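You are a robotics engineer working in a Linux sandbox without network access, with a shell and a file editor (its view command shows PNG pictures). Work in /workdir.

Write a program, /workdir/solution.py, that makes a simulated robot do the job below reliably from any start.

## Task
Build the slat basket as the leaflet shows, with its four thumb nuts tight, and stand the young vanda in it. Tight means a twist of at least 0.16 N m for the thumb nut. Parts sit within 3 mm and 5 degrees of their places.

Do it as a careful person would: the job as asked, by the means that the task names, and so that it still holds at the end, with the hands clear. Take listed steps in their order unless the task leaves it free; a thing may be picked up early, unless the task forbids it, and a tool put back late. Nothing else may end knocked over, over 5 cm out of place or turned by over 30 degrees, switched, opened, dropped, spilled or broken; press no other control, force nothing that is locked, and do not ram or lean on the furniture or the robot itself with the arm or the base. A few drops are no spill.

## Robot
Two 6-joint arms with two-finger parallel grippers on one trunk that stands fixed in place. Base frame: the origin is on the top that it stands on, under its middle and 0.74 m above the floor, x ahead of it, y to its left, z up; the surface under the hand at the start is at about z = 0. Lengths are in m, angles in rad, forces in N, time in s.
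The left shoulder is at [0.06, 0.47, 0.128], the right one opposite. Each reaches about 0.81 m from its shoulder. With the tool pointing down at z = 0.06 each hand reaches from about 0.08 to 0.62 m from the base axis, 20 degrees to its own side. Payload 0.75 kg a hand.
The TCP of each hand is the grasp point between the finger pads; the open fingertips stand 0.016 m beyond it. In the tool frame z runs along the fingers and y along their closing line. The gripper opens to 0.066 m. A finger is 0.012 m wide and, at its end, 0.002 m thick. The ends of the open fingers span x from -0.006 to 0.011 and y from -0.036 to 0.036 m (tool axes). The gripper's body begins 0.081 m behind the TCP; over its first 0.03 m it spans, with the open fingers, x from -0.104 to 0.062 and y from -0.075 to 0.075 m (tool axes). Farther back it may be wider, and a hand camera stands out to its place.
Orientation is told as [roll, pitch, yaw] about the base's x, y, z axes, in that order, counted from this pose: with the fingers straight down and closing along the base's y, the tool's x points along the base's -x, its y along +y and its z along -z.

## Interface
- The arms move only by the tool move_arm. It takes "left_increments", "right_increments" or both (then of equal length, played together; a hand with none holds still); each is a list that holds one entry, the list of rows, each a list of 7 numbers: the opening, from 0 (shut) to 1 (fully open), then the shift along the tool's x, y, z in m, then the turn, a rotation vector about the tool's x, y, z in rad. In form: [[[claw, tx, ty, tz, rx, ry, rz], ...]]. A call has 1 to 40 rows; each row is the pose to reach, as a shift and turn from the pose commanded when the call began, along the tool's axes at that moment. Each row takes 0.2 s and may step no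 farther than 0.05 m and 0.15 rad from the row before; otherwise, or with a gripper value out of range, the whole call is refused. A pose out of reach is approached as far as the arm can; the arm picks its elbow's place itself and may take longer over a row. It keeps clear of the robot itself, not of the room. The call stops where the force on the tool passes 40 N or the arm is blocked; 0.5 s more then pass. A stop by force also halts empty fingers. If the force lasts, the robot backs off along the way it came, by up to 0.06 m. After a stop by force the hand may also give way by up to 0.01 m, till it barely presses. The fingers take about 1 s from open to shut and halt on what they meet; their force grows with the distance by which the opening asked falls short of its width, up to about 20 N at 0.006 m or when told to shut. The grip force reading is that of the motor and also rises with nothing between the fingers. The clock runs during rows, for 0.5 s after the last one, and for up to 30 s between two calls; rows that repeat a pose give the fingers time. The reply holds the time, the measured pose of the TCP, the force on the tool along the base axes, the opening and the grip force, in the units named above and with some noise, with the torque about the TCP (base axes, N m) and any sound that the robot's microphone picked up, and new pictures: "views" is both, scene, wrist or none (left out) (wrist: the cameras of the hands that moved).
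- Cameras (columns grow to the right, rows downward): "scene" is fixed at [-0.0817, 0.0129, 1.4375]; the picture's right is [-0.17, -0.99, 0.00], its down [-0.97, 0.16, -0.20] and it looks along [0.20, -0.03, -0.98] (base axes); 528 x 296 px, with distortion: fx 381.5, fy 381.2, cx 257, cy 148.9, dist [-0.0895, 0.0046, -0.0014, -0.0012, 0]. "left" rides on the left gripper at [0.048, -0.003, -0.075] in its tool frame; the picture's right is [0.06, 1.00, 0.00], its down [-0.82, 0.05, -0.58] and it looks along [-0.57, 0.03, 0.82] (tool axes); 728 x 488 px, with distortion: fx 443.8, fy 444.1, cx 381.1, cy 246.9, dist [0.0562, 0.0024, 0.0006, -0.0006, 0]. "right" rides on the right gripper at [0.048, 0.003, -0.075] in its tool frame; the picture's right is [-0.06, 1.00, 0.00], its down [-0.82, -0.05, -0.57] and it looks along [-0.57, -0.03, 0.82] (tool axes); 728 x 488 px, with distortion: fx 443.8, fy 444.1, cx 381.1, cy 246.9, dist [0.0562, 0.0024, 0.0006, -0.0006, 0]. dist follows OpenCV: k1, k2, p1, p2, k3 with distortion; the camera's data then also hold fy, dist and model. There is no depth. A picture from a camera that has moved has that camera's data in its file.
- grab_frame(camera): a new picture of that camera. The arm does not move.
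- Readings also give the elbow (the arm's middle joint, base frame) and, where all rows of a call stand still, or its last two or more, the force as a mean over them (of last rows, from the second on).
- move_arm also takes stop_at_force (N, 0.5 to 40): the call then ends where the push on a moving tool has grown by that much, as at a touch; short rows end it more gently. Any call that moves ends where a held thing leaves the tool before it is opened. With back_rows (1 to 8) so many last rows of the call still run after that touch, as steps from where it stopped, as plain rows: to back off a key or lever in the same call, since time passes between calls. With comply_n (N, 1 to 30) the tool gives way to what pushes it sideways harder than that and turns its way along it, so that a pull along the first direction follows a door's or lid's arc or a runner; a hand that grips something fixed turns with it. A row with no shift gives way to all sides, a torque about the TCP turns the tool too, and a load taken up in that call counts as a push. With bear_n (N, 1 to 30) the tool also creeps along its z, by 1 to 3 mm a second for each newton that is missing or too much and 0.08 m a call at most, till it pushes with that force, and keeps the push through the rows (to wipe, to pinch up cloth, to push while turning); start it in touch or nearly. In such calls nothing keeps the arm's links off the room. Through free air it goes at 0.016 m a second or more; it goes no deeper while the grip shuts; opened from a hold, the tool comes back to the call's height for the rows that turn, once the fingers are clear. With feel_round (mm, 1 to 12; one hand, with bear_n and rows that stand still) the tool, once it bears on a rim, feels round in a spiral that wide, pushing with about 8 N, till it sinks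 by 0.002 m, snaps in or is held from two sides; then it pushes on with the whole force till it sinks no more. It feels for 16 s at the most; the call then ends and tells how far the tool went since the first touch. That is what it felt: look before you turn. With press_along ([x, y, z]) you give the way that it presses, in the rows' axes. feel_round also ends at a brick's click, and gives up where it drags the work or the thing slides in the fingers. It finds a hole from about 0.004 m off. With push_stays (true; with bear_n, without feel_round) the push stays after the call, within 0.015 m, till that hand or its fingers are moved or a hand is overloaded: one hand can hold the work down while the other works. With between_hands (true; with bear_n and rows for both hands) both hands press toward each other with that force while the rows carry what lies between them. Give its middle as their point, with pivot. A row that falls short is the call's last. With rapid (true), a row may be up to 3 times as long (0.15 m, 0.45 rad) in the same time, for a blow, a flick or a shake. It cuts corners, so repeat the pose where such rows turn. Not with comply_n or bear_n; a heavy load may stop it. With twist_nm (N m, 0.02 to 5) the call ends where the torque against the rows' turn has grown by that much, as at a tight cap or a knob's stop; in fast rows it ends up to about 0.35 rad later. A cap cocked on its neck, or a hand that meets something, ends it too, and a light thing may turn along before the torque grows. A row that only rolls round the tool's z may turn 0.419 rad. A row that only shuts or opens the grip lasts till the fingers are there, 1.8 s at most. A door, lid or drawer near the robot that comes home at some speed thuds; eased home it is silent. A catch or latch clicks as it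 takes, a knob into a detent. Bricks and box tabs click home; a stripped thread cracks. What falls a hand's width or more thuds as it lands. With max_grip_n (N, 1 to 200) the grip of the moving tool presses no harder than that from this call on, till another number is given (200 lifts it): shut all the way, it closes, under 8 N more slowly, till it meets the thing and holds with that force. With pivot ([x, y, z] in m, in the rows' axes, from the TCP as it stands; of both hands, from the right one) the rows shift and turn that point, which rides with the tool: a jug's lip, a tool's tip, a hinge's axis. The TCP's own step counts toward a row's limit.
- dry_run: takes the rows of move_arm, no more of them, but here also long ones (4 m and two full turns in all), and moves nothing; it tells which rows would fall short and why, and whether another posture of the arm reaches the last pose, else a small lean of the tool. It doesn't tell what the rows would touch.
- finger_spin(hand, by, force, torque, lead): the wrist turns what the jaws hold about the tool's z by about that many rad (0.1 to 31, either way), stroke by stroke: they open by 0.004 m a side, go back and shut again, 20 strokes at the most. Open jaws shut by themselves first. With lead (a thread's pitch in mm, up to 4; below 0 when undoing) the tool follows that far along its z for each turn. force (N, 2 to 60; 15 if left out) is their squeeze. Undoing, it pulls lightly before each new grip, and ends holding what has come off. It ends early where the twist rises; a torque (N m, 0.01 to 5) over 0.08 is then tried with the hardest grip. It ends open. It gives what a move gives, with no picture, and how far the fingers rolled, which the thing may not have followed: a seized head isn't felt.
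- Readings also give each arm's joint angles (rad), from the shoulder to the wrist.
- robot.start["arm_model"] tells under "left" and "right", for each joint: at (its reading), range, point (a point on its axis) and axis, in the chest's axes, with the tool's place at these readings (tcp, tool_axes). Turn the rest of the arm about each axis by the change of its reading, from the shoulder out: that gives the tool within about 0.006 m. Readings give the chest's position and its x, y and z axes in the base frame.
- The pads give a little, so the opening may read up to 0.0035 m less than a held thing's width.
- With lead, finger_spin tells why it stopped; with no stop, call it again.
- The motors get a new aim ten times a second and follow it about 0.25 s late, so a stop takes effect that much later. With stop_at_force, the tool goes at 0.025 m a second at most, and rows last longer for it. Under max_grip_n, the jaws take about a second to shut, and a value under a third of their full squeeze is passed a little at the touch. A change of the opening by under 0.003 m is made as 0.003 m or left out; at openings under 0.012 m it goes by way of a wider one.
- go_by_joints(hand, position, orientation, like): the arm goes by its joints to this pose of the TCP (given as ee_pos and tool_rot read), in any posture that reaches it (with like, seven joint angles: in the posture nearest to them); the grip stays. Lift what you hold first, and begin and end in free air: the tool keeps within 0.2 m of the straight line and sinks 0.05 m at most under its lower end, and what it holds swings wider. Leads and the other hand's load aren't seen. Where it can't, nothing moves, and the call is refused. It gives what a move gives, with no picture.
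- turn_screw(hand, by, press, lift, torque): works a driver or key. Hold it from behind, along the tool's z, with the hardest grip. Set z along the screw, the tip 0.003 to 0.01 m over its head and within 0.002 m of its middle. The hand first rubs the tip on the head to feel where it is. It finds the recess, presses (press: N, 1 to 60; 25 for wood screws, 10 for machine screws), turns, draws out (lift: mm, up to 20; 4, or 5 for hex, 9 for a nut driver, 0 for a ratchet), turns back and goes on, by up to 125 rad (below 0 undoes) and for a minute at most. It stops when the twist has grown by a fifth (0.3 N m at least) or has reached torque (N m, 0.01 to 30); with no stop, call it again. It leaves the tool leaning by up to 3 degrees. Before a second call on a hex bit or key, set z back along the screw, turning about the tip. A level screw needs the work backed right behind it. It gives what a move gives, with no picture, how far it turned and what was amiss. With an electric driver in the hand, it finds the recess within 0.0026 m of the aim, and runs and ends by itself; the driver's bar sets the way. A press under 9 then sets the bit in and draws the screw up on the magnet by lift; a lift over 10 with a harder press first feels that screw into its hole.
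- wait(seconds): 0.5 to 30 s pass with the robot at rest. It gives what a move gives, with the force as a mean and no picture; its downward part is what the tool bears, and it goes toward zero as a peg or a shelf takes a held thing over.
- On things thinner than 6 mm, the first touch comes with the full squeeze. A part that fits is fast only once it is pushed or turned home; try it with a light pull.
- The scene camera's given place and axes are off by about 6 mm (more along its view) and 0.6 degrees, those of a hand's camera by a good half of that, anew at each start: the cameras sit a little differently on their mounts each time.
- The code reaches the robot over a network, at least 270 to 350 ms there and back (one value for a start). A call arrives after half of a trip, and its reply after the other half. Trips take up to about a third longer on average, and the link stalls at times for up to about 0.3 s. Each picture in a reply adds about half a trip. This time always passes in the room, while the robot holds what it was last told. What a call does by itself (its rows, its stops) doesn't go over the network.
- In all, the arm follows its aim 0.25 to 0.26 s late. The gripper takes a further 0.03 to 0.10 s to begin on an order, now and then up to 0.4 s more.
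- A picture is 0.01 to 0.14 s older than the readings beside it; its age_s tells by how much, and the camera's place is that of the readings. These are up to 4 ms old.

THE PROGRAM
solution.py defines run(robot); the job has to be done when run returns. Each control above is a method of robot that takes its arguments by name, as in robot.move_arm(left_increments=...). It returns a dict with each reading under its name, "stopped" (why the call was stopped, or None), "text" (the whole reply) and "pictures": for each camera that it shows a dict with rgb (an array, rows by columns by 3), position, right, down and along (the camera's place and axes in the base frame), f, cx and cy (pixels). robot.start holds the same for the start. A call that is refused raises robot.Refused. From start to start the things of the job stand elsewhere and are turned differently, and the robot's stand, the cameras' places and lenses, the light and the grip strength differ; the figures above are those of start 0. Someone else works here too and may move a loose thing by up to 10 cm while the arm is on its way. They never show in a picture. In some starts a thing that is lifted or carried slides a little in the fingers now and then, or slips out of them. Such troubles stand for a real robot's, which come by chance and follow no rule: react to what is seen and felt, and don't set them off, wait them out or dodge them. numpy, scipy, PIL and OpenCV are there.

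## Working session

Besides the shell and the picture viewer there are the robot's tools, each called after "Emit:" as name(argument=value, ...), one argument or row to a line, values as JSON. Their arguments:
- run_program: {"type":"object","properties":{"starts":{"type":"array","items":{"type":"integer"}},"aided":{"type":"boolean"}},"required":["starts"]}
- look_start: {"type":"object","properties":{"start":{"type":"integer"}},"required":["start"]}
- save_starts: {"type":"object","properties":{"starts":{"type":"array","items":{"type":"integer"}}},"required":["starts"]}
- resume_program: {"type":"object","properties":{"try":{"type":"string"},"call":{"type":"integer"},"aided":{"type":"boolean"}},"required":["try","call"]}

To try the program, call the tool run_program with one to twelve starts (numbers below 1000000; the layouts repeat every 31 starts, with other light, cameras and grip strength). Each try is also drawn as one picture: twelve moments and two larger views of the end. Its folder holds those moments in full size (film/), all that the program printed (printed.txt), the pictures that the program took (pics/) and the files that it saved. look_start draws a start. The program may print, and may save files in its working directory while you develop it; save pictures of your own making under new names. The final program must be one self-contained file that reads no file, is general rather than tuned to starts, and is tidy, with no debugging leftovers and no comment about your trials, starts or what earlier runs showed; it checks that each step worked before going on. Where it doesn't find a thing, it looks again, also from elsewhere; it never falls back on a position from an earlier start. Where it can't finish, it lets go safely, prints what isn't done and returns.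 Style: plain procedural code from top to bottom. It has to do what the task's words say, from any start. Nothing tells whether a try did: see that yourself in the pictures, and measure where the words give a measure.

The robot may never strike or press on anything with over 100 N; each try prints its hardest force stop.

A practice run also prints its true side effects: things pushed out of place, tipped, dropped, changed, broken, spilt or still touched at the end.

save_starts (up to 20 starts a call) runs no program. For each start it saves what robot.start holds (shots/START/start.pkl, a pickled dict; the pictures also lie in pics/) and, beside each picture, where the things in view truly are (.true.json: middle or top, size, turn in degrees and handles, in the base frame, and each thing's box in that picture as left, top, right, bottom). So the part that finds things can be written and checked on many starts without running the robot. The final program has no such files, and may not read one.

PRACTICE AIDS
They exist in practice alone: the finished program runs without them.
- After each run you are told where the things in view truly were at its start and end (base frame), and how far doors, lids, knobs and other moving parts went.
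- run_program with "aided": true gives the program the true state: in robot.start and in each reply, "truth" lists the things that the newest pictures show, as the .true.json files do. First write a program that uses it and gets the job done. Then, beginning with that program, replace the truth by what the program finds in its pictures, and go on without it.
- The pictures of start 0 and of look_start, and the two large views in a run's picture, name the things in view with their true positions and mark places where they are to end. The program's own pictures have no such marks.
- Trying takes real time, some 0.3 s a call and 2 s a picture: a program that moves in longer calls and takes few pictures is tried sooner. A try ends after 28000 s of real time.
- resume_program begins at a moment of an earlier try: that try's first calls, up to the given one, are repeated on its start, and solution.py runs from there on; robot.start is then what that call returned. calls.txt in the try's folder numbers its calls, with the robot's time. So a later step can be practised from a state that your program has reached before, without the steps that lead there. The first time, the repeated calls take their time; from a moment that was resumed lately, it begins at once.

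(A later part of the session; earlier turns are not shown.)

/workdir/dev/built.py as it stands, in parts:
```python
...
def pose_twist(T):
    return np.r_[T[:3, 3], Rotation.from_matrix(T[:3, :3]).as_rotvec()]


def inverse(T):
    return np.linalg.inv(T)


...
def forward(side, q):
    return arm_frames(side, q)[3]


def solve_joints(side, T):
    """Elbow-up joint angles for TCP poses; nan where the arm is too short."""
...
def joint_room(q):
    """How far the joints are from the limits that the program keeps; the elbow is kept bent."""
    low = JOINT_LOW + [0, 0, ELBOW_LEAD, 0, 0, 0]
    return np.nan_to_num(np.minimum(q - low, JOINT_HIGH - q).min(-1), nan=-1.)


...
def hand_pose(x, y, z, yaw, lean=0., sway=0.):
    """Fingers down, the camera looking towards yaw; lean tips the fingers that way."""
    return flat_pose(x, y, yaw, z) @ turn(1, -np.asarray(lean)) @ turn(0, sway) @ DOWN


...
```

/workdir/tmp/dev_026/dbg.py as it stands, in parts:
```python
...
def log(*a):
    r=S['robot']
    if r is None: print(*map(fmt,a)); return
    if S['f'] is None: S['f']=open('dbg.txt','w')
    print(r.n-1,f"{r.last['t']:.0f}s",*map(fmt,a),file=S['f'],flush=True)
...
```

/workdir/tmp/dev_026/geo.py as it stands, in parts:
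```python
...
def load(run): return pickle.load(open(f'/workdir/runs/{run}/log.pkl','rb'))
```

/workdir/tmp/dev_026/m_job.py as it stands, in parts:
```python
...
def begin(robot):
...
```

```bash
cd /workdir; pkill -f "sleep 120"; awk 'NR%3==1' tmp/mon.txt | head -30; for s in 32 33 34 35 36 37 38 39 40 41 42 43; do echo "== $s"; grep -E "CHECKPOINT p(0|12|14|18|19) " runs/026_start$s/dbg.txt | cut -c1-50 | tr '\n' '|'; echo; grep -E "LOST|STOPPED|NO ROUTE|SHORT|NUT |VANDA|move |slide|Error|forget|cornered|REFUSED|stray fit" runs/026_start$s/dbg.txt | cut -c1-150; done
```

```text
13:50:24 Mem:            3984         343        3557          13         310        3640 1 0.06 0.04 0.09 1/126 7242
13:56:24 Mem:            3984        2347         773          13        1101        1637 49 0.98 0.79 0.42 6/188 7377
14:02:24 Mem:            3984        1932         881          13        1415        2052 49 0.49 0.66 0.48 2/189 7401
14:08:24 Mem:            3984        1837        1183          13        1211        2146 45 0.65 0.78 0.60 2/183 7434
14:14:24 Mem:            3984        1442        2499          13         273        2542 33 0.04 0.35 0.47 1/166 7483
14:20:24 Mem:            3984        1440        2550          13         223        2544 33 0.09 0.16 0.33 1/167 7506
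14:26:24 Mem:            3984        1419        2551          13         244        2565 33 0.29 0.18 0.27 3/168 7530
14:32:24 Mem:            3984        1407        2581          13         225        2577 33 0.07 0.11 0.21 2/165 7551
14:38:24 Mem:            3984        1496        2413          13         305        2487 33 0.11 0.11 0.17 2/167 7574
14:44:25 Mem:            3984        1437        2410          13         368        2546 33 0.02 0.09 0.15 2/167 7598
14:50:25 Mem:            3984        1452        2459          13         304        2532 33 0.18 0.14 0.15 3/166 7622
14:56:25 Mem:            3984        1441        2448          13         326        2543 33 0.09 0.09 0.11 2/167 7645
15:02:25 Mem:            3984         687        3108          13         421        3297 14 0.21 0.12 0.10 2/144 7705
15:08:25 Mem:            3984         338        2512          13        1370        3645 1 0.35 0.12 0.10 2/131 7802
== 32
31 141s CHECKPOINT p0 cpu 9 real 164 [ 1.5 -6.7 -7|275 712s CHECKPOINT p12 cpu 34 real 885 [  1.3 -21|320 826s CHECKPOINT p14 cpu 40 real 1020 [ -0.5 -1|613 1614s CHECKPOINT p18 cpu 71 real 4098 [  2.2 -|653 1763s CHECKPOINT p19 cpu 75 real 4299 [ -0.1 -|
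18 79s forget pale 8 1 False [ 567.3 -393.2]
275 712s slide [-15. -15.]
389 1013s NUT True [ 0.2 -0.3  0.4]
463 1215s NUT True [-0.5 -0.4  0.4]
546 1429s NUT True [-0. -0.  0.]
613 1614s NUT True [-0.5  0.3  1.9]
636 1702s VANDA [-4.   3.2] -2.57
653 1763s VANDA [1. 1.] 0.91
== 33
30 139s CHECKPOINT p0 cpu 10 real 167 [  0.6 -11.7|264 723s CHECKPOINT p12 cpu 34 real 855 [ -1.  -22|317 851s CHECKPOINT p14 cpu 40 real 1005 [  0.1 -1|642 1787s CHECKPOINT p18 cpu 87 real 4060 [ -0.2 -|701 1994s CHECKPOINT p19 cpu 94 real 4326 [ -0.2 -|
17 75s forget nut 5 1 True [ 543.4 -381. ]
18 79s forget strap 9 1 False [549.4 -80.4]
18 79s forget strap 10 1 False [ 545.7 -167.8]
22 102s forget strap 15 1 True [381.8 276.7]
30 139s cornered dark 6 [474.2 -20.1]
30 139s move ('right', 6, np.float64(2.042982719782934), array([120.,  20.]))
264 723s slide [0. 5.]
353 959s STOPPED stopped in row 29 (left hand): the held thing left the tool; the commanded pose is now the measured one M [11.  0.  3.] lead [ -3.7 -
355 963s NO NUT None
364 990s NUT False [0.7 0.9 3.8]
379 1045s NO NUT 0.09
388 1073s NUT False [-0.   0.1  2.2]
408 1122s STOPPED stopped in row 2 (left hand): the held thing left the tool; the commanded pose is now the measured one M [16. 11.  2.] lead [  1.8 -
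433 1181s SHORT [  3.6 -51.1 -24.5  -8.1 -12.   -0.4] [ 1.1  0.2  1.5 -0.1  1.2  2.6] [ 0.7  1.3 -5.4]
438 1192s NUT True [-0.4  0.2  1.4]
511 1398s NUT True [-0.3  0.5  0.6]
568 1572s NUT True [-0.6  0.4  0.8]
568 1572s move ('left', 22, np.float64(0.0), array([120.,  20.]))
642 1787s NUT True [-0.6  0.   0.4]
663 1862s VANDA [-2.1 -2.3] -0.43
701 1994s VANDA [-0.1 -1.9] -0.69
== 34
32 140s CHECKPOINT p0 cpu 11 real 172 [-2.8 -3.6 -|328 844s CHECKPOINT p12 cpu 46 real 1015 [ -3.2 -3|392 1001s CHECKPOINT p14 cpu 59 real 1221 [ -5.2 -|675 1761s CHECKPOINT p18 cpu 81 real 3760 [ -0.5 -|774 2055s CHECKPOINT p19 cpu 90 real 4211 [ -0.  -|
32 140s    stray fit 50 1.00 [363.5   9.4   9.4] [  0.6 -92.8 -37.2]
32 140s    stray fit 56 1.00 [366.9  -1.7  10.5] [   0.4 -100.    -0.1]
32 140s    stray fit 35 0.71 [374.3  -2.7   3.4] [-5.  27.7 95.9]
32 140s    stray fit 23 0.96 [375.3  -0.6   9.7] [-14.   98.9   5.6]
32 140s    stray fit 56 0.62 [408.3  14.1  12.4] [-11.3 -89.6 -42.9]
32 140s    stray fit 45 1.00 [401.1  -1.8  10.9] [ 1.7 99.8  6.7]
32 140s    stray fit 56 1.00 [ 572. -148.   13.] [ -1.2 -94.  -34. ]
32 140s    stray fit 55 1.00 [ 574.1 -145.2    9.3] [ -1.4 -98.5 -17.3]
32 140s cornered pale 5 [377.2 -22.1]
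32 140s move ('right', 5, np.float64(4.324217965453863), array([100., -20.]))
194 527s move ('right', 6, np.float64(0.0), array([220., -20.]))
248 658s forget pale 23 1 True [ 169.3 -197.6]
287 744s move ('right', 1, np.float64(1.4718338164593168), array([140.,   0.]))
294 768s STOPPED stopped in row 7 (right hand): the held thing left the tool; the commanded pose is now the measured one M [ 4. -6.  2.] lead [ -0.6 -
295 769s LOST pale 0.00 [478.7 -58.7  57.8]
296 772s move ('right', 25, np.float64(0.5618985726637489), array([180., -20.]))
328 844s slide [-15.  25.]
360 916s move ('right', 3, np.float64(0.9583256930112839), array([160., -40.]))
448 1178s NUT True [-0.4  0.5  1.3]
499 1329s STOPPED stopped in row 2 (left hand): the held thing left the tool; the commanded pose is now the measured one M [ 7. 11. -1.] lead [ -2.8 -
524 1364s SHORT [  3.5 -57.2  25.6 -27.2 -44.4  14.9] [ 1.3  0.7  0.9 -0.4  1.1 -1.5] [ 0.1 -3.2 -4.4]
529 1378s NUT True [-0.1  0.3  0.9]
596 1557s NUT True [-0.2  0.6  1.2]
596 1557s move ('left', 26, np.float64(1.727320774593099), array([140.,   0.]))
675 1761s NUT True [-0.7  0.3  1.1]
680 1785s move ('right', 18, np.float64(0.8999999999999997), array([160., -20.]))
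690 1810s STOPPED stopped in row 9 (right hand): the force on the tool passed its limit at 42 N (the readings are from after the stop); the commanded 
709 1866s STOPPED stopped in row 8 (left hand): the force on the tool passed its limit at 43 N (the readings are from after the stop); the commanded p
715 1884s VANDA [0.3 1.2] -6.39
729 1926s VANDA [-0.9  5.3] 5.33
745 1975s VANDA [-0.9 -3.7] -0.06
759 2013s VANDA [-2.6  2.6] -0.18
774 2055s VANDA [-1.3  0.1] 1.03
== 35
44 214s CHECKPOINT p0 cpu 15 real 246 [ 0.5 -7.9 -|266 748s CHECKPOINT p12 cpu 41 real 869 [  1.7 -17|302 843s CHECKPOINT p14 cpu 51 real 988 [  2.  -10|597 1653s CHECKPOINT p18 cpu 80 real 3702 [  2.2 -|647 1809s CHECKPOINT p19 cpu 85 real 3933 [  0.  -|
44 214s cornered strap 10 [597.1 -71.1]
44 214s move None
83 309s cornered strap 10 [597.1 -70.9]
83 309s move None
117 391s cornered strap 10 [596.9 -70.8]
117 391s move None
145 464s cornered strap 10 [596.9 -70.8]
145 464s move None
160 500s move ('right', 7, np.float64(0.0), array([120.,  40.]))
238 676s move ('right', 6, np.float64(0.0), array([120., -40.]))
266 748s slide [0. 0.]
368 1030s NUT True [-0.3  0.2  1.3]
438 1222s NUT True [-0.1  0.3  1.3]
438 1222s move ('left', 17, np.float64(0.8754668602305524), array([120., -20.]))
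511 1420s NUT True [-0.2  0.5  1.4]
511 1420s move ('left', 19, np.float64(0.6000000000000001), array([100.,  40.]))
597 1653s NUT True [ 0.1 -0.1  1.3]
600 1668s move ('right', 21, np.float64(0.6744342847981037), array([160., -20.]))
633 1769s VANDA [ 1.3 -0.5] 2.76
647 1809s VANDA [ 0.9 -0.4] 0.50
== 36
27 115s CHECKPOINT p0 cpu 10 real 141 [ 1.1 -9.1 -|297 713s CHECKPOINT p12 cpu 35 real 876 [  2.8 -29|
34 138s STOPPED stopped in row 15 (right hand): the held thing left the tool; the commanded pose is now the measured one M [-5. -8. -4.] lead [  20.1 
35 140s LOST dark 0.00 [ 368.8 -154.8  238.8]
178 472s move ('right', 20, np.float64(2.0), array([120., -40.]))
297 713s slide [-10. -30.]
310 745s SHORT [  13.3  -24.  -109.7    3.5  106.6  -24.3] [ 0.6 -0.5  2.8  0.   0.9  2.2] [ 0.4 -0.5  4.1]
314 752s SHORT [ -6.8 -73.6 -73.1   4.4 119.7 -18.1] [ 0.8 -0.4  2.7 -0.2  1.   2.5] [-2.  -3.4 -1.8]
317 755s STOPPED stopped in row 2 (right hand): the arm was blocked (hand on the robot's body); the commanded pose is now the measured one M [-11.  22
321 767s SHORT [ 42.3 -61.1 -92.7 -14.5 141.5   7.1] [ 0.9 -0.3  2.6 -0.4  1.3 -0.5] [-0.5  2.1  4.1]
321 767s FIX REFUSED it found no way there; nothing moved
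322 773s STOPPED stopped in row 24 (right hand): the arm was blocked (arm near the robot's body); the commanded pose is now the measured one M [20. -1
325 777s SHORT [ -31.  -102.4    7.1  -64.7  136.5 -933.8] [ 1.  -0.2  2.5 -0.3  1.3  2.8] [ 3.6  6.5 -1.3]
327 780s SHORT [ 382.   317.1 -196.3 -375.2  445.7 -356.7] [ 0.6 -0.6  2.7  0.   1.   2.2] [ 2.6  6.1 -0.1]
330 784s STOPPED stopped in row 1 (right hand): the arm was blocked (hand on the robot's body); the commanded pose is now the measured one M [13.  9. 
332 787s SHORT [ 190.3  189.7 -112.7 -211.9  370.  -627.9] [ 0.8 -0.5  2.6 -0.1  1.1  2.5] [0.1 1.1 1.9]
332 787s FIX REFUSED it found no way there; nothing moved
334 790s SHORT [ 187.7  190.6 -113.3 -211.1  373.4 -628.3] [ 0.8 -0.5  2.6 -0.1  1.1  2.5] [-1.7 -0.9  3.6]
336 795s STOPPED stopped in row 16 (right hand): the arm was blocked (arm near the robot's body); the commanded pose is now the measured one M [18. -7
336 795s FIX REFUSED it found no way there; nothing moved
338 799s SHORT [  46.2  -81.3 -107.    -4.   239.7 1323.7] [ 0.9 -0.3  2.6 -0.4  1.3 -0.5] [-0.5  0.6  4.5]
338 799s FIX REFUSED it found no way there; nothing moved
339 803s STOPPED stopped in row 16 (right hand): the arm was blocked (arm near the robot's body); the commanded pose is now the measured one M [21. -3
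342 808s SHORT [ -34.  -120.7  -21.8   -2.6  218.1 -344.3] [ 1.  -0.2  2.5 -0.3  1.3  2.8] [0.8 1.5 3.9]
344 811s SHORT [ 383.   297.3 -212.4 -311.2  529.3  229.9] [ 0.6 -0.6  2.7  0.   1.   2.2] [ 3.7  4.  -1.1]
347 815s SHORT [ 386.8  291.4 -195.4 -309.6  529.8  237.1] [ 0.6 -0.6  2.7  0.   1.   2.2] [3.6 3.8 0.8]
347 815s FIX REFUSED it found no way there; nothing moved
348 818s SHORT [  93.1 -111.7  -97.8   42.9  254.3 1904.3] [ 0.9 -0.3  2.6 -0.4  1.3 -0.5] [0.  2.  4.4]
351 822s SHORT [  96.7 -121.3  -84.3   42.8  249.9 1912.4] [ 0.9 -0.3  2.6 -0.4  1.3 -0.5] [1.7 2.9 3.2]
== 37
27 123s CHECKPOINT p0 cpu 9 real 150 [-0.4 -9.8 -7|270 704s CHECKPOINT p12 cpu 39 real 868 [ -2.2 -12|
15 64s forget pale 6 1 False [ 417.5 -409.8]
27 123s cornered strap 5 [429.5  80.1]
27 123s move ('left', 5, np.float64(0.9575096681714058), array([140.,  80.]))
270 704s slide [0. 0.]
302 778s SHORT [  -5.7 -106.5 -105.   -17.9  238.7  -36.4] [-1.2 -0.5  2.7 -0.2  0.9 -1. ] [ 0.5 -1.1  1.8]
305 782s SHORT [   67.9     6.5   -16.4  -355.1   135.2 -2888. ] [-1.3 -0.5  2.7  0.1  1.   1.8] [  1.1 -14.9   0.4]
308 786s SHORT [   71.     26.6    26.4  -337.9    69.7 -2855.6] [-1.3 -0.5  2.7  0.1  1.   1.8] [ 0.9 -1.7  3.7]
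308 786s FIX REFUSED it found no way there; nothing moved
319 814s SHORT [ -28.8 -121.1 -128.3   82.7  263.8    2.3] [-0.9 -0.5  2.7 -0.1  0.9  2.1] [-0.4 -0.7  3.2]
319 814s FIX REFUSED it found no way there; nothing moved
324 826s SHORT [   1.3 -153.6  -55.    18.   246.2  -68.1] [-0.7 -0.3  2.7 -0.3  0.9  2.4] [ 2.  -0.1  4.1]
324 826s FIX REFUSED it found no way there; nothing moved
326 829s STOPPED stopped in row 3 (left hand): the arm was blocked (arm near the robot's body); the commanded pose is now the measured one M [34. -1. 
330 841s SHORT [  -3.8 -122.4  -43.7   28.3  153.8  -49.7] [-0.7 -0.2  2.7 -0.5  1.1 -0.5] [0.5 0.  4.1]
330 841s FIX REFUSED it found no way there; nothing moved
335 858s SHORT [-23.  -93.4   0.6  -2.6 130.1 -13.5] [-0.5 -0.1  2.6 -0.4  1.1  2.7] [0.3 0.6 3.4]
335 858s FIX REFUSED it found no way there; nothing moved
338 867s SHORT [ 722.1  -21.2 -135.8 -241.9  187.  2101.8] [-2.1 -0.4  2.7  0.4  1.2 -2.5] [ 0.6 -0.7  4.4]
338 867s FIX REFUSED it found no way there; nothing moved
340 870s SHORT [ 720.   -19.3 -134.3 -242.3  186.7 2098.2] [-2.1 -0.4  2.7  0.4  1.2 -2.5] [ 1.4 -5.5 -0.2]
340 870s FIX REFUSED it found no way there; nothing moved
341 872s SHORT [ -458.2   135.6  -124.6   256.8   391.8 -2475.7] [-0.9 -0.5  2.7 -0.1  1.   2.1] [ 2.1 -5.5 -0.5]
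341 872s FIX REFUSED it found no way there; nothing moved
345 883s SHORT [ -91.5 -205.9  -44.8   -1.3  246.6 -186. ] [-0.9 -0.4  2.7 -0.1  0.8  2.1] [ 2.2 -2.7 -2.6]
345 883s FIX REFUSED it found no way there; nothing moved
347 892s SHORT [ 47.4 140.5 -67.  -47.6 -26.7  17.4] [-0.4 -0.1  1.4 -0.1  2.1 -0.4] [-8.7  2.6 -6.8]
349 896s SHORT [  70.4  112.2  129.6   20.4 -165.9   23.9] [-0.4 -0.1  1.4 -0.1  2.1 -0.4] [ 0.  -0.3 -4.9]
351 900s SHORT [  66.5  107.4  134.2   14.5 -169.1   24.1] [-0.4 -0.1  1.4 -0.1  2.1 -0.4] [ 1.7 -0.2 -5. ]
== 38
29 130s CHECKPOINT p0 cpu 10 real 158 [ 2.1 -5.6 -|279 719s CHECKPOINT p12 cpu 38 real 895 [  1.  -15|331 838s CHECKPOINT p14 cpu 44 real 1048 [  0.7 -2|
29 130s cornered pale 6 [514.5 -34.1]
29 130s move ('right', 6, np.float64(3.6563907199167676), array([  80., -100.]))
172 460s move ('left', 13, np.float64(0.16733603377710216), array([220.,  60.]))
279 719s slide [-20.  35.]
== 39
31 143s CHECKPOINT p0 cpu 9 real 162 [ 0.6 -9.7 -4|280 698s CHECKPOINT p12 cpu 31 real 836 [  1.  -17|329 823s CHECKPOINT p14 cpu 37 real 989 [ -0.9 -14|637 1643s CHECKPOINT p18 cpu 66 real 3796 [  0.6  |707 1869s CHECKPOINT p19 cpu 74 real 4119 [ -0.7  |
19 82s forget strap 1 2 True [ 349.7 -402.3]
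31 143s cornered nut 7 [496.3 -38.6]
31 143s move ('right', 7, np.float64(1.172298349053584), array([140., -40.]))
280 698s slide [-10. -10.]
292 735s forget strap 14 1 True [ 335.1 -393.7]
403 1022s NUT True [-0.7 -0.7  2.2]
473 1203s NUT True [-0.8  0.1  1. ]
549 1396s NUT True [-0.2 -0.2  0.9]
549 1396s move ('left', 8, np.float64(3.6559872049652147), array([140., -20.]))
637 1643s NUT True [-0.3 -0.9  1. ]
657 1709s VANDA [ 2.1 -5. ] -3.85
673 1763s VANDA [-1.7 -1.6] 0.03
690 1816s VANDA [-0.2  4.9] 0.71
707 1869s VANDA [-0.2 -0.3] -0.27
== 40
38 175s CHECKPOINT p0 cpu 12 real 208 [ -2.8 -10.7|257 689s CHECKPOINT p12 cpu 34 real 839 [  0.1 -12|305 806s CHECKPOINT p14 cpu 41 real 1000 [  0.4 -1|628 1687s CHECKPOINT p18 cpu 94 real 4035 [  0.1 -|648 1762s CHECKPOINT p19 cpu 96 real 4142 [  0.1 -|
228 619s move ('left', 15, np.float64(0.0), array([180.,  20.]))
257 689s slide [-15. -20.]
368 960s STOPPED stopped in row 2 (right hand): the force on the tool passed its limit at 40 N (the readings are from after the stop); the commanded p
424 1050s SHORT [-10.4 -51.3   1.9  26.8 -32.8  -6.7] [-1.3  0.7  0.8  0.5  1.3  1.8] [-0.6  5.  -3.5]
433 1097s NUT True [ 0.1 -0.1 -0.8]
495 1295s NUT True [-0.  -0.2  1. ]
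557 1471s NUT True [-0.5 -0.   0.9]
557 1471s move ('left', 11, np.float64(0.8999999999999999), array([100., -20.]))
628 1687s NUT True [-0.3  0.   1.3]
648 1762s VANDA [-0.8 -1.3] -0.69
== 41
30 132s CHECKPOINT p0 cpu 9 real 161 [  2.8 -11.  |272 720s CHECKPOINT p12 cpu 32 real 900 [ -0.2 -17|324 832s CHECKPOINT p14 cpu 38 real 1048 [ -0.9 -2|586 1573s CHECKPOINT p18 cpu 65 real 3937 [ -1.  -|608 1652s CHECKPOINT p19 cpu 66 real 4057 [ -0.7 -|
239 632s move ('right', 6, np.float64(3.107815038489399), array([100.,  40.]))
272 720s slide [-10. -10.]
380 1010s NUT True [ 0.  -0.   0.6]
443 1183s NUT True [-0.5  0.1  0.8]
519 1388s NUT True [-0.2 -0.4  0.5]
586 1573s NUT True [-0.4 -0.1  0.1]
608 1652s VANDA [0.8 0. ] -0.67
== 42
33 155s CHECKPOINT p0 cpu 11 real 182 [-0.6 -9.9 -|300 764s CHECKPOINT p12 cpu 34 real 909 [  1.2 -22|353 897s CHECKPOINT p14 cpu 44 real 1063 [  0.5 -1|660 1722s CHECKPOINT p18 cpu 76 real 4351 [  1.9 -|694 1830s CHECKPOINT p19 cpu 79 real 4486 [  1.9 -|
263 688s move ('left', 7, np.float64(2.387307443469763), array([140., -40.]))
300 764s slide [ 0. 10.]
437 1109s NUT True [-0.5  0.6  1.9]
508 1312s NUT True [-0.   0.   0.5]
583 1508s NUT True [-0.5 -0.5  1.3]
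583 1508s move ('left', 18, np.float64(0.0), array([200., -20.]))
660 1722s NUT True [ 0.1 -0.2  1.3]
680 1790s VANDA [1.8 0.6] -1.95
694 1830s VANDA [ 0.9 -0.3] 0.29
== 43
30 142s CHECKPOINT p0 cpu 10 real 164 [ -2.  -10. |244 662s CHECKPOINT p12 cpu 33 real 780 [ -0.5 -13|
244 662s slide [0. 0.]
266 722s SHORT [-225.    81.4 -187.3   53.7   22.7  -61.9] [ 1.  -0.3  2.6 -0.2  1.4  2.7] [ 5.1  4.7 -0.6]
269 726s SHORT [-178.3   42.5 -158.7   44.    25.4  -56.2] [ 1.  -0.3  2.6 -0.2  1.4  2.7] [ 4.8  4.8 -0.7]
271 728s SHORT [-156.3   22.8 -155.2   40.4   25.6  -45.5] [ 1.  -0.3  2.6 -0.2  1.4  2.7] [ 6.9  5.8 -1.3]
274 733s SHORT [-135.9    6.9 -149.7   39.1   29.4  -41.6] [ 1.  -0.3  2.6 -0.2  1.4  2.7] [ 4.2  4.3 -0.7]
276 736s SHORT [-124.1   -6.2 -149.1   36.    30.1  -39.4] [ 1.  -0.3  2.6 -0.2  1.4  2.7] [5.1 5.9 0.9]
279 740s SHORT [-111.5  -15.4 -147.4   38.8   35.3  -36.3] [ 1.  -0.3  2.6 -0.2  1.4  2.7] [ 4.   4.  -0.2]
281 742s SHORT [-104.6  -20.5 -149.8   37.1   37.2  -32.9] [ 1.  -0.3  2.6 -0.2  1.4  2.7] [4.2 2.9 2.6]
284 746s SHORT [ -97.2  -28.9 -148.5   38.8   38.3  -30.6] [ 1.  -0.3  2.6 -0.2  1.4  2.7] [2.5 2.8 1.5]
286 749s SHORT [ -83.8  -35.2 -147.3   35.3   40.6  -25.2] [ 1.  -0.3  2.6 -0.2  1.4  2.7] [2.3 3.6 3.3]
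289 754s SHORT [ -80.6  -39.8 -146.2   36.7   42.5  -29.6] [ 1.  -0.3  2.6 -0.2  1.4  2.7] [3.3 4.2 1.8]
291 756s SHORT [ -81.   -44.2 -149.4   38.1   44.9  -33.5] [ 1.  -0.3  2.6 -0.2  1.4  2.7] [1.9 2.1 1.6]
291 756s FIX REFUSED it found no way there; nothing moved
293 760s SHORT [ -69.7  -43.6 -147.9   35.    45.9  -26.8] [ 1.  -0.3  2.6 -0.2  1.4  2.7] [ 2.   1.8 -0.3]
295 763s SHORT [ -71.8  -52.5 -147.5   35.9   47.9  -33.3] [ 1.  -0.3  2.6 -0.2  1.4  2.7] [3.7 4.5 2.1]
298 767s SHORT [ -64.3  -59.7 -149.2   35.9   51.   -31.8] [ 1.  -0.3  2.6 -0.2  1.4  2.7] [3.3 1.9 1.1]
300 770s SHORT [ -58.5  -62.6 -146.    30.8   50.7  -27.5] [ 1.  -0.3  2.6 -0.2  1.4  2.7] [4.3 2.4 2.1]
303 774s SHORT [ -52.   -69.5 -146.9   31.6   54.3  -29.6] [ 1.  -0.3  2.6 -0.2  1.4  2.7] [2.  2.3 1.4]
305 777s SHORT [ -47.3  -75.1 -146.6   27.7   55.5  -28.4] [ 1.  -0.3  2.6 -0.2  1.4  2.7] [3.7 2.5 3.7]
308 781s SHORT [ -46.   -81.5 -148.3   31.8   59.8  -25.7] [ 1.  -0.3  2.6 -0.2  1.4  2.7] [1.  2.3 3.1]
310 784s SHORT [ -41.9  -87.1 -146.5   33.1   60.9  -21.8] [ 1.  -0.3  2.6 -0.2  1.4  2.7] [0.7 1.4 2.9]
313 789s SHORT [ -39.8  -93.2 -148.1   33.2   64.   -23.2] [ 1.  -0.3  2.6 -0.2  1.4  2.7] [0.7 0.7 2.5]
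```

```bash
cd /workdir && tail -12 runs/026_start38/dbg.txt | cut -c1-250; cat runs/026_start38/printed.txt; tail -3 runs/026_start38/calls.txt; dmesg 2>/dev/null | tail -5; ls -la runs/026_start38 | tail -8; du -sh runs/026_start32; df -h /workdir | tail -1; cat tmp/mon.txt | sed -n 6,14p
```

```text
338 858s   aim [-3.  -1.8] [-0.1  0.3]
339 860s     change [ 0.   0.   0.  15.8 -2.   1.2] got [-0.4  0.8  0.9 17.1 -5.5  2.7]
339 860s   aim [ 0.4 -0.4] [-1.1 -0. ]
340 861s     change [ 0.  -0.   0.   0.   2.8  1.2] got [-0.1  1.4 -0.1  1.  11.7 -1.1]
340 861s   aim [-1.1  1.7] [-0.7 -0.6]
341 862s     change [ 0.   0.   0.  -1.1 -8.8  1.2] got [ 0.   3.2 -6.7 -0.2 -5.   1.1]
341 862s   aim [ 0.4 -0.2] [-1.  -0.2]
342 864s   sink 15.64 got 7.81 lead [ -0.1   3.1 -13.6   0.7   4.    3. ] [-1.5  2.3  5.4]
343 865s   sink 6.12 got 5.65 lead [ -0.9   0.1 -10.3  -0.2   3.    2.2] [-10.5  12.4   0.2]
344 866s held 46 0.98 [ 0.  -0.1  0.1  0.   1.3 -0. ] 1
344 866s basket fit 183 0.90 [  0.7  -1.   -0.7  -9.5 -10.6 -13.5]
344 866s engage -5.41 [ 0.6 -0.1] [-9.2 11.6  1.3]
343 865.2 s move_arm
344 866.2 s move_arm
345 867.9 s move_arm
-rw-r--r--  1 agent agent  23004139 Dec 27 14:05 job_0263_p11.pkl
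-rw-r--r--  1 agent agent  23004094 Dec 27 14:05 job_0279_p12.pkl
-rw-r--r--  1 agent agent  23004101 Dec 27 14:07 job_0311_p13.pkl
-rw-r--r--  1 agent agent  23004057 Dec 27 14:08 job_0331_p14.pkl
-rw-r--r--  1 agent agent 112685864 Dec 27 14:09 log.pkl
drwxr-xr-x  2 agent agent     12288 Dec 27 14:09 pics
-rw-r--r--  1 agent agent         0 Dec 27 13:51 printed.txt
-rw-r--r--  1 agent agent       217 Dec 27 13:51 solution.py
743M	runs/026_start32
/dev/vda        252G   20G   62G  25% /
14:00:24 Mem:            3984        2093         830          13        1303        1891 49 0.36 0.65 0.45 2/189 7393
14:02:24 Mem:            3984        1932         881          13        1415        2052 49 0.49 0.66 0.48 2/189 7401
14:04:24 Mem:            3984        1910         931          13        1389        2074 49 0.88 0.67 0.49 4/189 7409
14:06:24 Mem:            3984        1939         998          13        1293        2045 49 0.81 0.83 0.58 2/189 7418
14:08:24 Mem:            3984        1837        1183          13        1211        2146 45 0.65 0.78 0.60 2/183 7434
14:10:24 Mem:            3984        1461        2549          13         196        2523 34 0.49 0.70 0.59 1/170 7460
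14:12:24 Mem:            3984        1457        2485          13         272        2527 33 0.17 0.51 0.53 2/167 7476
14:14:24 Mem:            3984        1442        2499          13         273        2542 33 0.04 0.35 0.47 1/166 7483
14:16:24 Mem:            3984        1446        2534          13         233        2537 33 0.04 0.26 0.42 1/165 7490
```

```bash
cd /workdir && for s in 36 37 43; do echo == $s; awk '/CHECKPOINT p12/{f=1} f' runs/026_start$s/dbg.txt | grep -v "aim\|change\|sink" | head -32 | cut -c1-220; done
```

```text
== 36
297 713s CHECKPOINT p12 cpu 35 real 876 [  2.8 -29.6   3.7   5.3  -7.5  -0.4] [ 3.5 10.1  4.5  1.9  3.   2.3] [ -1.9  -8.2 -17.2  -0.5   6.4  -5.1] [1.5 8.4 5.9 2.7 4.4 2.1]
297 713s slide [-10. -30.]
299 721s basket fit 1078 0.87 [-0.5  0.8 -0.9 -6.1  1.5 -0.5]
303 729s lowered [ 0.3 -0.  -1. ]
308 739s basket fit 1119 0.82 [ 1.6  0.6 -1.1  0.5 -6.1  6.6]
308 739s PLAN strap 12 right 2 2.37 grip [-34.    0.   16.1] axis [ -5.    0.  -99.9] drop 0
309 744s take right strap 2 True [0.1 0.1 1. ]
310 745s SHORT [  13.3  -24.  -109.7    3.5  106.6  -24.3] [ 0.6 -0.5  2.8  0.   0.9  2.2] [ 0.4 -0.5  4.1]
312 748s PLAN strap 12 right 2 3.66 grip [-34.    0.   17.1] axis [ 14.9   0.  -98.9] drop 0
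313 750s take right strap 2 True [0.1 0.1 0.1]
314 752s SHORT [ -6.8 -73.6 -73.1   4.4 119.7 -18.1] [ 0.8 -0.4  2.7 -0.2  1.   2.5] [-2.  -3.4 -1.8]
316 754s PLAN strap 12 right 2 5.21 grip [-24.    0.   14.3] axis [-56.5   0.  -82.5] drop 0
317 755s STOPPED stopped in row 2 (right hand): the arm was blocked (hand on the robot's body); the commanded pose is now the measured one M [-11.  22.  -3.] lead [  109.7   200.8    52.8  -229.3   225.4 -2928.5] []
321 767s SHORT [ 42.3 -61.1 -92.7 -14.5 141.5   7.1] [ 0.9 -0.3  2.6 -0.4  1.3 -0.5] [-0.5  2.1  4.1]
321 767s FIX REFUSED it found no way there; nothing moved
321 767s PLAN strap 12 right 2 7.45 grip [-34.    0.   18.1] axis [ 52.3   0.  -85.3] drop 0
322 773s STOPPED stopped in row 24 (right hand): the arm was blocked (arm near the robot's body); the commanded pose is now the measured one M [20. -1. -2.] lead [  39.4   95.9   40.8   71.8 -139.   934.6] []
325 777s SHORT [ -31.  -102.4    7.1  -64.7  136.5 -933.8] [ 1.  -0.2  2.5 -0.3  1.3  2.8] [ 3.6  6.5 -1.3]
326 779s PLAN strap 12 right 2 9.38 grip [-34.    0.   16.1] axis [ -5.    0.  -99.9] drop 0
327 780s SHORT [ 382.   317.1 -196.3 -375.2  445.7 -356.7] [ 0.6 -0.6  2.7  0.   1.   2.2] [ 2.6  6.1 -0.1]
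330 784s STOPPED stopped in row 1 (right hand): the arm was blocked (hand on the robot's body); the commanded pose is now the measured one M [13.  9. -2.] lead [-374.6 -312.5  209.1  373.3 -465.   359.6] []
331 785s PLAN strap 12 right 2 10.66 grip [-34.    0.   17.1] axis [ 14.9   0.  -98.9] drop 0
332 787s SHORT [ 190.3  189.7 -112.7 -211.9  370.  -627.9] [ 0.8 -0.5  2.6 -0.1  1.1  2.5] [0.1 1.1 1.9]
332 787s FIX REFUSED it found no way there; nothing moved
334 790s SHORT [ 187.7  190.6 -113.3 -211.1  373.4 -628.3] [ 0.8 -0.5  2.6 -0.1  1.1  2.5] [-1.7 -0.9  3.6]
335 791s PLAN strap 12 right 2 12.21 grip [-24.    0.   14.3] axis [-56.5   0.  -82.5] drop 0
336 795s STOPPED stopped in row 16 (right hand): the arm was blocked (arm near the robot's body); the commanded pose is now the measured one M [18. -7.  8.] lead [  -55.7    89.    141.1    11.   -254.3 -1389.8] []
336 795s FIX REFUSED it found no way there; nothing moved
338 799s SHORT [  46.2  -81.3 -107.    -4.   239.7 1323.7] [ 0.9 -0.3  2.6 -0.4  1.3 -0.5] [-0.5  0.6  4.5]
338 799s FIX REFUSED it found no way there; nothing moved
338 799s PLAN strap 12 right 2 14.45 grip [-34.    0.   18.1] axis [ 52.3   0.  -85.3] drop 0
339 803s STOPPED stopped in row 16 (right hand): the arm was blocked (arm near the robot's body); the commanded pose is now the measured one M [21. -3. -2.] lead [  65.8  158.4  107.3   15.9 -295.1  490.5] []
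== 37
270 704s CHECKPOINT p12 cpu 39 real 868 [ -2.2 -12.9  -8.   -0.1  -2.2  -1.2] [ 2.3 10.1  8.8  2.4  4.8  2.5] [  0.9  -9.7 -13.6  -1.1   5.4   3. ] [ 2.  11.4  5.4  2.2  3.1  2.9]
270 704s slide [0. 0.]
270 704s PLAN strap 12 left 21 1.46 grip [-24.    0.   16.1] axis [-14.9   0.  -98.9] drop 0
271 708s take left strap 21 True [-0.2  0.2  4.9]
274 714s lowered [ 0.8 -0.3  0.8]
276 716s gripped 15.10
277 719s held 143 0.79 [  1.2   0.3  -1.9   1.7 -27.2   6.5] 3
278 728s held 124 0.85 [ -0.6  -0.    2.8   5.7 -43.9  -0.9] 3
278 728s basket fit 292 0.83 [ 0.1  0.3 -0.5  2.  -8.6  0.7]
287 740s held 136 0.82 [  0.7  -0.3  -0.7 -12.6  10.8 -10. ] 1
287 740s basket fit 261 0.84 [  0.6  -0.7  -0.4   4.3 -10.2  -6.6]
287 740s engage -10.19 [-0.5 -0.6 -0.5 -0.8] [-3.1  5.9 -0.5]
288 743s seated -1.25 [-0.5 -0.5] [ 3.7 -8.3 10.4]
291 749s basket fit 930 0.85 [-0.5 -0.3 -1.2 -5.1 -2.2  1.3]
291 749s verify 220 0.93 [ 0.1 -0.6 -0.9 -0.1 -3.2 -1. ] base [299.7  84.   -8.7]
291 749s CHECKPOINT p13 cpu 42 real 936 [ -1.2 -16.   -8.1   2.4   0.7   1.6] [ 1.9 10.   8.7  1.8  4.4  3. ] [  0.9  -9.7 -13.6  -1.1   5.4   3. ] [ 2.  11.4  5.4  2.2  3.1  2.9]
291 749s PLAN strap 13 left 19 1.73 grip [-24.    0.   16.1] axis [-14.9   0.  -98.9] drop 0
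292 757s take left strap 19 True [-0.3  0.1 -2.1]
295 764s lowered [-3.1  6.4 11. ]
297 767s gripped 0.00
300 773s look round [ 76.2 322.2] 1 []
300 773s PLAN strap 13 left 23 1.85 grip [-24.    0.   16.1] axis [-14.9   0.  -98.9] drop 0
301 776s take left strap 23 True [ 0.1  0.1 -0.2]
302 778s SHORT [  -5.7 -106.5 -105.   -17.9  238.7  -36.4] [-1.2 -0.5  2.7 -0.2  0.9 -1. ] [ 0.5 -1.1  1.8]
304 780s PLAN strap 13 left 23 2.90 grip [-24.    0.   16.1] axis [-14.9   0.  -98.9] drop 0
305 782s SHORT [   67.9     6.5   -16.4  -355.1   135.2 -2888. ] [-1.3 -0.5  2.7  0.1  1.   1.8] [  1.1 -14.9   0.4]
308 786s SHORT [   71.     26.6    26.4  -337.9    69.7 -2855.6] [-1.3 -0.5  2.7  0.1  1.   1.8] [ 0.9 -1.7  3.7]
308 786s FIX REFUSED it found no way there; nothing moved
308 786s PLAN strap 13 left 23 4.24 grip [-34.    0.   16.4] axis [  5.    0.  -99.9] drop 0
309 794s take left strap 23 True [ 0.5  0.2 -0.1]
312 800s lowered [-7.9 11.5 10.2]
314 803s gripped 2.70
== 43
244 662s CHECKPOINT p12 cpu 33 real 780 [ -0.5 -13.1 -11.3   1.1   3.9  -2.3] [2.2 9.6 8.9 3.1 4.9 3. ] [  0.6 -11.7 -15.1  -0.5   2.6  -0.3] [2.1 9.9 9.6 3.1 3.5 3.5]
244 662s slide [0. 0.]
244 662s PLAN strap 12 left 10 1.46 grip [-24.    0.   16.1] axis [-14.9   0.  -98.9] drop 0
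245 670s take left strap 10 True [-0.2  0.4  0.1]
248 676s lowered [ 0.9 -0.2  3.1]
250 679s gripped 15.30
251 681s held 175 0.88 [ -0.5   0.2   1.3  -4.1 -13.4   8.9] 1
253 695s held 175 0.86 [ 0.1 -0.1 -0.7 -0.2 22.  -2.5] 1
253 695s basket fit 236 0.82 [-0.1  0.2 -0.3 -1.4 -4.5  1.4]
261 708s held 175 0.89 [ -0.2  -0.1   0.7   0.4 -13.5  -3.1] 1
261 708s basket fit 222 0.82 [ 0.   1.2 -0.6  4.5 -4.7 -3.3]
261 708s engage -9.36 [ 1.3 -0.   1.3  0. ] [-2.9  4.6  0.8]
262 710s seated -0.73 [ 1. -0.] [  5.1 -10.6   8. ]
265 716s basket fit 1114 0.81 [-0.1 -0.2 -0.7  3.5 -3.7  0.8]
265 716s verify 256 0.95 [ 0.3  0.2 -1.2  1.2 -0.8 -0.5] base [312.   81.9  10.9]
265 716s CHECKPOINT p13 cpu 36 real 849 [ -1.1 -17.4 -18.    1.8   6.5  -4. ] [ 1.6 10.2  7.7  3.7  3.2  5. ] [  0.6 -11.7 -15.1  -0.5   2.6  -0.3] [2.1 9.9 9.6 3.1 3.5 3.5]
265 716s PLAN strap 13 left 15 4.50 grip [-34.    0.   18.1] axis [ 52.3   0.  -85.3] drop 0
266 722s SHORT [-225.    81.4 -187.3   53.7   22.7  -61.9] [ 1.  -0.3  2.6 -0.2  1.4  2.7] [ 5.1  4.7 -0.6]
269 726s SHORT [-178.3   42.5 -158.7   44.    25.4  -56.2] [ 1.  -0.3  2.6 -0.2  1.4  2.7] [ 4.8  4.8 -0.7]
270 727s PLAN strap 13 left 15 11.50 grip [-34.    0.   18.1] axis [ 52.3   0.  -85.3] drop 0
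271 728s SHORT [-156.3   22.8 -155.2   40.4   25.6  -45.5] [ 1.  -0.3  2.6 -0.2  1.4  2.7] [ 6.9  5.8 -1.3]
274 733s SHORT [-135.9    6.9 -149.7   39.1   29.4  -41.6] [ 1.  -0.3  2.6 -0.2  1.4  2.7] [ 4.2  4.3 -0.7]
275 734s PLAN strap 13 left 15 18.50 grip [-34.    0.   18.1] axis [ 52.3   0.  -85.3] drop 0
276 736s SHORT [-124.1   -6.2 -149.1   36.    30.1  -39.4] [ 1.  -0.3  2.6 -0.2  1.4  2.7] [5.1 5.9 0.9]
279 740s SHORT [-111.5  -15.4 -147.4   38.8   35.3  -36.3] [ 1.  -0.3  2.6 -0.2  1.4  2.7] [ 4.   4.  -0.2]
280 741s PLAN strap 13 left 15 25.50 grip [-34.    0.   18.1] axis [ 52.3   0.  -85.3] drop 0
281 742s SHORT [-104.6  -20.5 -149.8   37.1   37.2  -32.9] [ 1.  -0.3  2.6 -0.2  1.4  2.7] [4.2 2.9 2.6]
284 746s SHORT [ -97.2  -28.9 -148.5   38.8   38.3  -30.6] [ 1.  -0.3  2.6 -0.2  1.4  2.7] [2.5 2.8 1.5]
285 748s PLAN strap 13 left 15 32.50 grip [-34.    0.   18.1] axis [ 52.3   0.  -85.3] drop 0
286 749s SHORT [ -83.8  -35.2 -147.3   35.3   40.6  -25.2] [ 1.  -0.3  2.6 -0.2  1.4  2.7] [2.3 3.6 3.3]
289 754s SHORT [ -80.6  -39.8 -146.2   36.7   42.5  -29.6] [ 1.  -0.3  2.6 -0.2  1.4  2.7] [3.3 4.2 1.8]
290 755s PLAN strap 13 left 15 39.50 grip [-34.    0.   18.1] axis [ 52.3   0.  -85.3] drop 0
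```

```bash
cd /workdir && grep -h "survey" runs/026_start*/dbg.txt | cut -c1-220; cat > tmp/t36.py <<'EOF'
import sys; sys.path.insert(0,'/workdir/dev')
from m_job import *
import pickle,glob
for s in range(32,44):
    job=pickle.load(open(glob.glob(f'/workdir/runs/026_start{s}/job_*_p0.pkl')[0],'rb'))
    for kind,n in KIT.items():
        th=[t for t in job.things if t.kind==kind]
        if len(th)!=n: print(s,kind,[(t.name,t.seen,t.missed,(job.mean[t.slot]*1000).round()) for t in th])
EOF
python3 tmp/t36.py | sed 's/array//g'
```

```text
31 141s survey 10 [('pale', [4, 2, 3, 1, 2, 4, 4, 2]), ('dark', [3, 4, 3, 4]), ('strap', [3, 3]), ('nut', [1, 1, 2, 1]), ('vanda', [0])]
30 139s survey 10 [('pale', [4, 4, 2, 2, 2, 3, 1, 3]), ('dark', [4, 3, 3, 2]), ('strap', [3, 3]), ('nut', [4, 4, 4, 3]), ('vanda', [0])]
27 121s survey 8 [('pale', [3, 4, 4, 3, 3, 3, 3, 2]), ('dark', [3, 2, 3, 4]), ('strap', [3, 4]), ('nut', [3, 2, 1]), ('vanda', [0])]
32 140s survey 12 [('pale', [4, 5, 6, 4, 4, 4, 4, 4]), ('dark', [5, 5, 4, 5]), ('strap', [5, 6]), ('nut', [4, 2, 2, 0]), ('vanda', [0])]
26 122s survey 8 [('pale', [4, 2, 3, 2, 2, 2, 3, 3]), ('dark', [2, 3, 2, 2]), ('strap', [3, 1, 3]), ('nut', [2, 2, 2]), ('vanda', [])]
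35 172s survey 12 [('pale', [6, 4, 4, 4, 4, 4, 5, 4]), ('dark', [4, 5, 4, 3]), ('strap', [6, 1, 5]), ('nut', [4, 3, 3, 1]), ('vanda', [])]
44 214s survey 16 [('pale', [7, 6, 6, 5, 5, 6, 7, 5]), ('dark', [5, 6, 4, 4]), ('strap', [7, 1, 6]), ('nut', [5, 4, 4, 2]), ('vanda', [0])]
27 115s survey 10 [('pale', [4, 6, 3, 5, 1, 3, 2, 4]), ('dark', [3, 5, 3, 2]), ('strap', [4, 4]), ('nut', [4, 2, 1, 2]), ('vanda', [0])]
27 123s survey 8 [('pale', [3, 2, 2, 3, 4, 4, 2, 2]), ('dark', [3, 3, 3, 4]), ('strap', [3, 2]), ('nut', [2, 2, 1, 3]), ('vanda', [0])]
29 130s survey 9 [('pale', [3, 5, 3, 1, 4, 2, 3, 3]), ('dark', [3, 3, 3, 4]), ('strap', [3, 4]), ('nut', [2, 1, 2, 2]), ('vanda', [0])]
31 143s survey 10 [('pale', [4, 4, 2, 2, 6, 4, 5, 3]), ('dark', [3, 3, 3, 5]), ('strap', [1, 5]), ('nut', [3, 2, 2, 1]), ('vanda', [0])]
28 129s survey 8 [('pale', [3, 3, 3, 4, 2, 4, 2, 3]), ('dark', [3, 2, 2, 3]), ('strap', [4, 4]), ('nut', [3, 2, 2, 1]), ('vanda', [])]
38 175s survey 12 [('pale', [5, 4, 5, 5, 3, 6, 3, 5]), ('dark', [4, 3, 5, 5]), ('strap', [5, 5]), ('nut', [4, 3, 3, 2]), ('vanda', [0])]
30 132s survey 9 [('pale', [4, 4, 5, 2, 4, 2, 4, 4]), ('dark', [4, 3, 2, 3]), ('strap', [4, 4]), ('nut', [3, 2, 2, 2]), ('vanda', [0])]
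25 112s survey 9 [('pale', [4, 3, 3, 2, 3, 4, 3, 3]), ('dark', [3, 2, 2, 2]), ('strap', [4, 3]), ('nut', [2, 2, 2, 3]), ('vanda', [])]
33 155s survey 13 [('pale', [5, 5, 5, 4, 5, 5, 5, 4]), ('dark', [4, 3, 2, 3]), ('strap', [5, 4]), ('nut', [3, 2, 3, 4]), ('vanda', [0])]
28 130s survey 9 [('pale', [4, 4, 4, 3, 3, 3, 3, 3]), ('dark', [4, 4, 4, 3]), ('strap', [2, 2, 1]), ('nut', [2, 3, 1]), ('vanda', [0])]
35 strap [(1, 7, 0, ([ 198., -192.,   97.])), (10, 1, 0, ([597., -71., 207.])), (11, 6, 0, ([202., 361., -72.]))]
43 strap [(6, 3, 0, ([ 525., -321., -130.])), (10, 2, 0, ([ 349.,  400., 2264.])), (15, 1, 0, ([ 161.,  482., 1582.]))]
```

```bash
cd /workdir && cat > dev/lab.py <<'EOF'
from m_job import *
import dbg,rec,time,pickle,os
def run(robot):
    dice=np.random.default_rng(os.getpid()+int(time.time()*1000)%100000); t0=time.time()
    job=begin(robot); out=[]
    while time.time()-t0<150:
        side=SIDES[dice.integers(2)]; sg=1 if side=='left' else -1; arm=job.arms[side]
        az=sg*dice.uniform(-2.1,.7); z=dice.choice([.015,.015,.015,.06,.12,.2]); yaw,lean,sway=dice.uniform([-np.pi,-.65,-.2],[np.pi,.65,.2])
        r=np.arange(.30,.055,-.01); T=hand_pose(SHOULDER[side][0]+r*np.cos(az),SHOULDER[side][1]+r*np.sin(az),z,yaw,lean,sway)
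        q=solve_joints(side,T)
        if joint_room(q[0])<.05: continue
        via=np.linspace(arm.command,q[0],9)[1:-1]; via[:,1]-=.25*np.sin(np.linspace(0,np.pi,9))[1:-1]
        poses=np.vstack([forward(side,via),T]); origin=inverse(forward(side,arm.command))
        rows=[[.44,*map(float,pose_twist(origin@P))] for P in poses]
        try: rep=robot.dry_run(**{side+'_increments':[rows]})
        except robot.Refused as e: rep=dict(text='REFUSED '+str(e))
        out.append((side,az,z,yaw,lean,sway,solve_joints(side,poses),rep))
    pickle.dump(out,open('dry.pkl','wb')); print(len(out))
EOF
cat > tmp/labsol.py <<'EOF'
import sys,traceback; sys.path.insert(0,'/workdir/dev')
import dbg,lab
def run(robot):
    try: lab.run(robot)
    except Exception:
        dbg.log(traceback.format_exc()); print('EXC',traceback.format_exc()[-200:])
EOF
cp solution.py tmp/expsol.py; cp tmp/labsol.py solution.py
```

```text
(no output)
```

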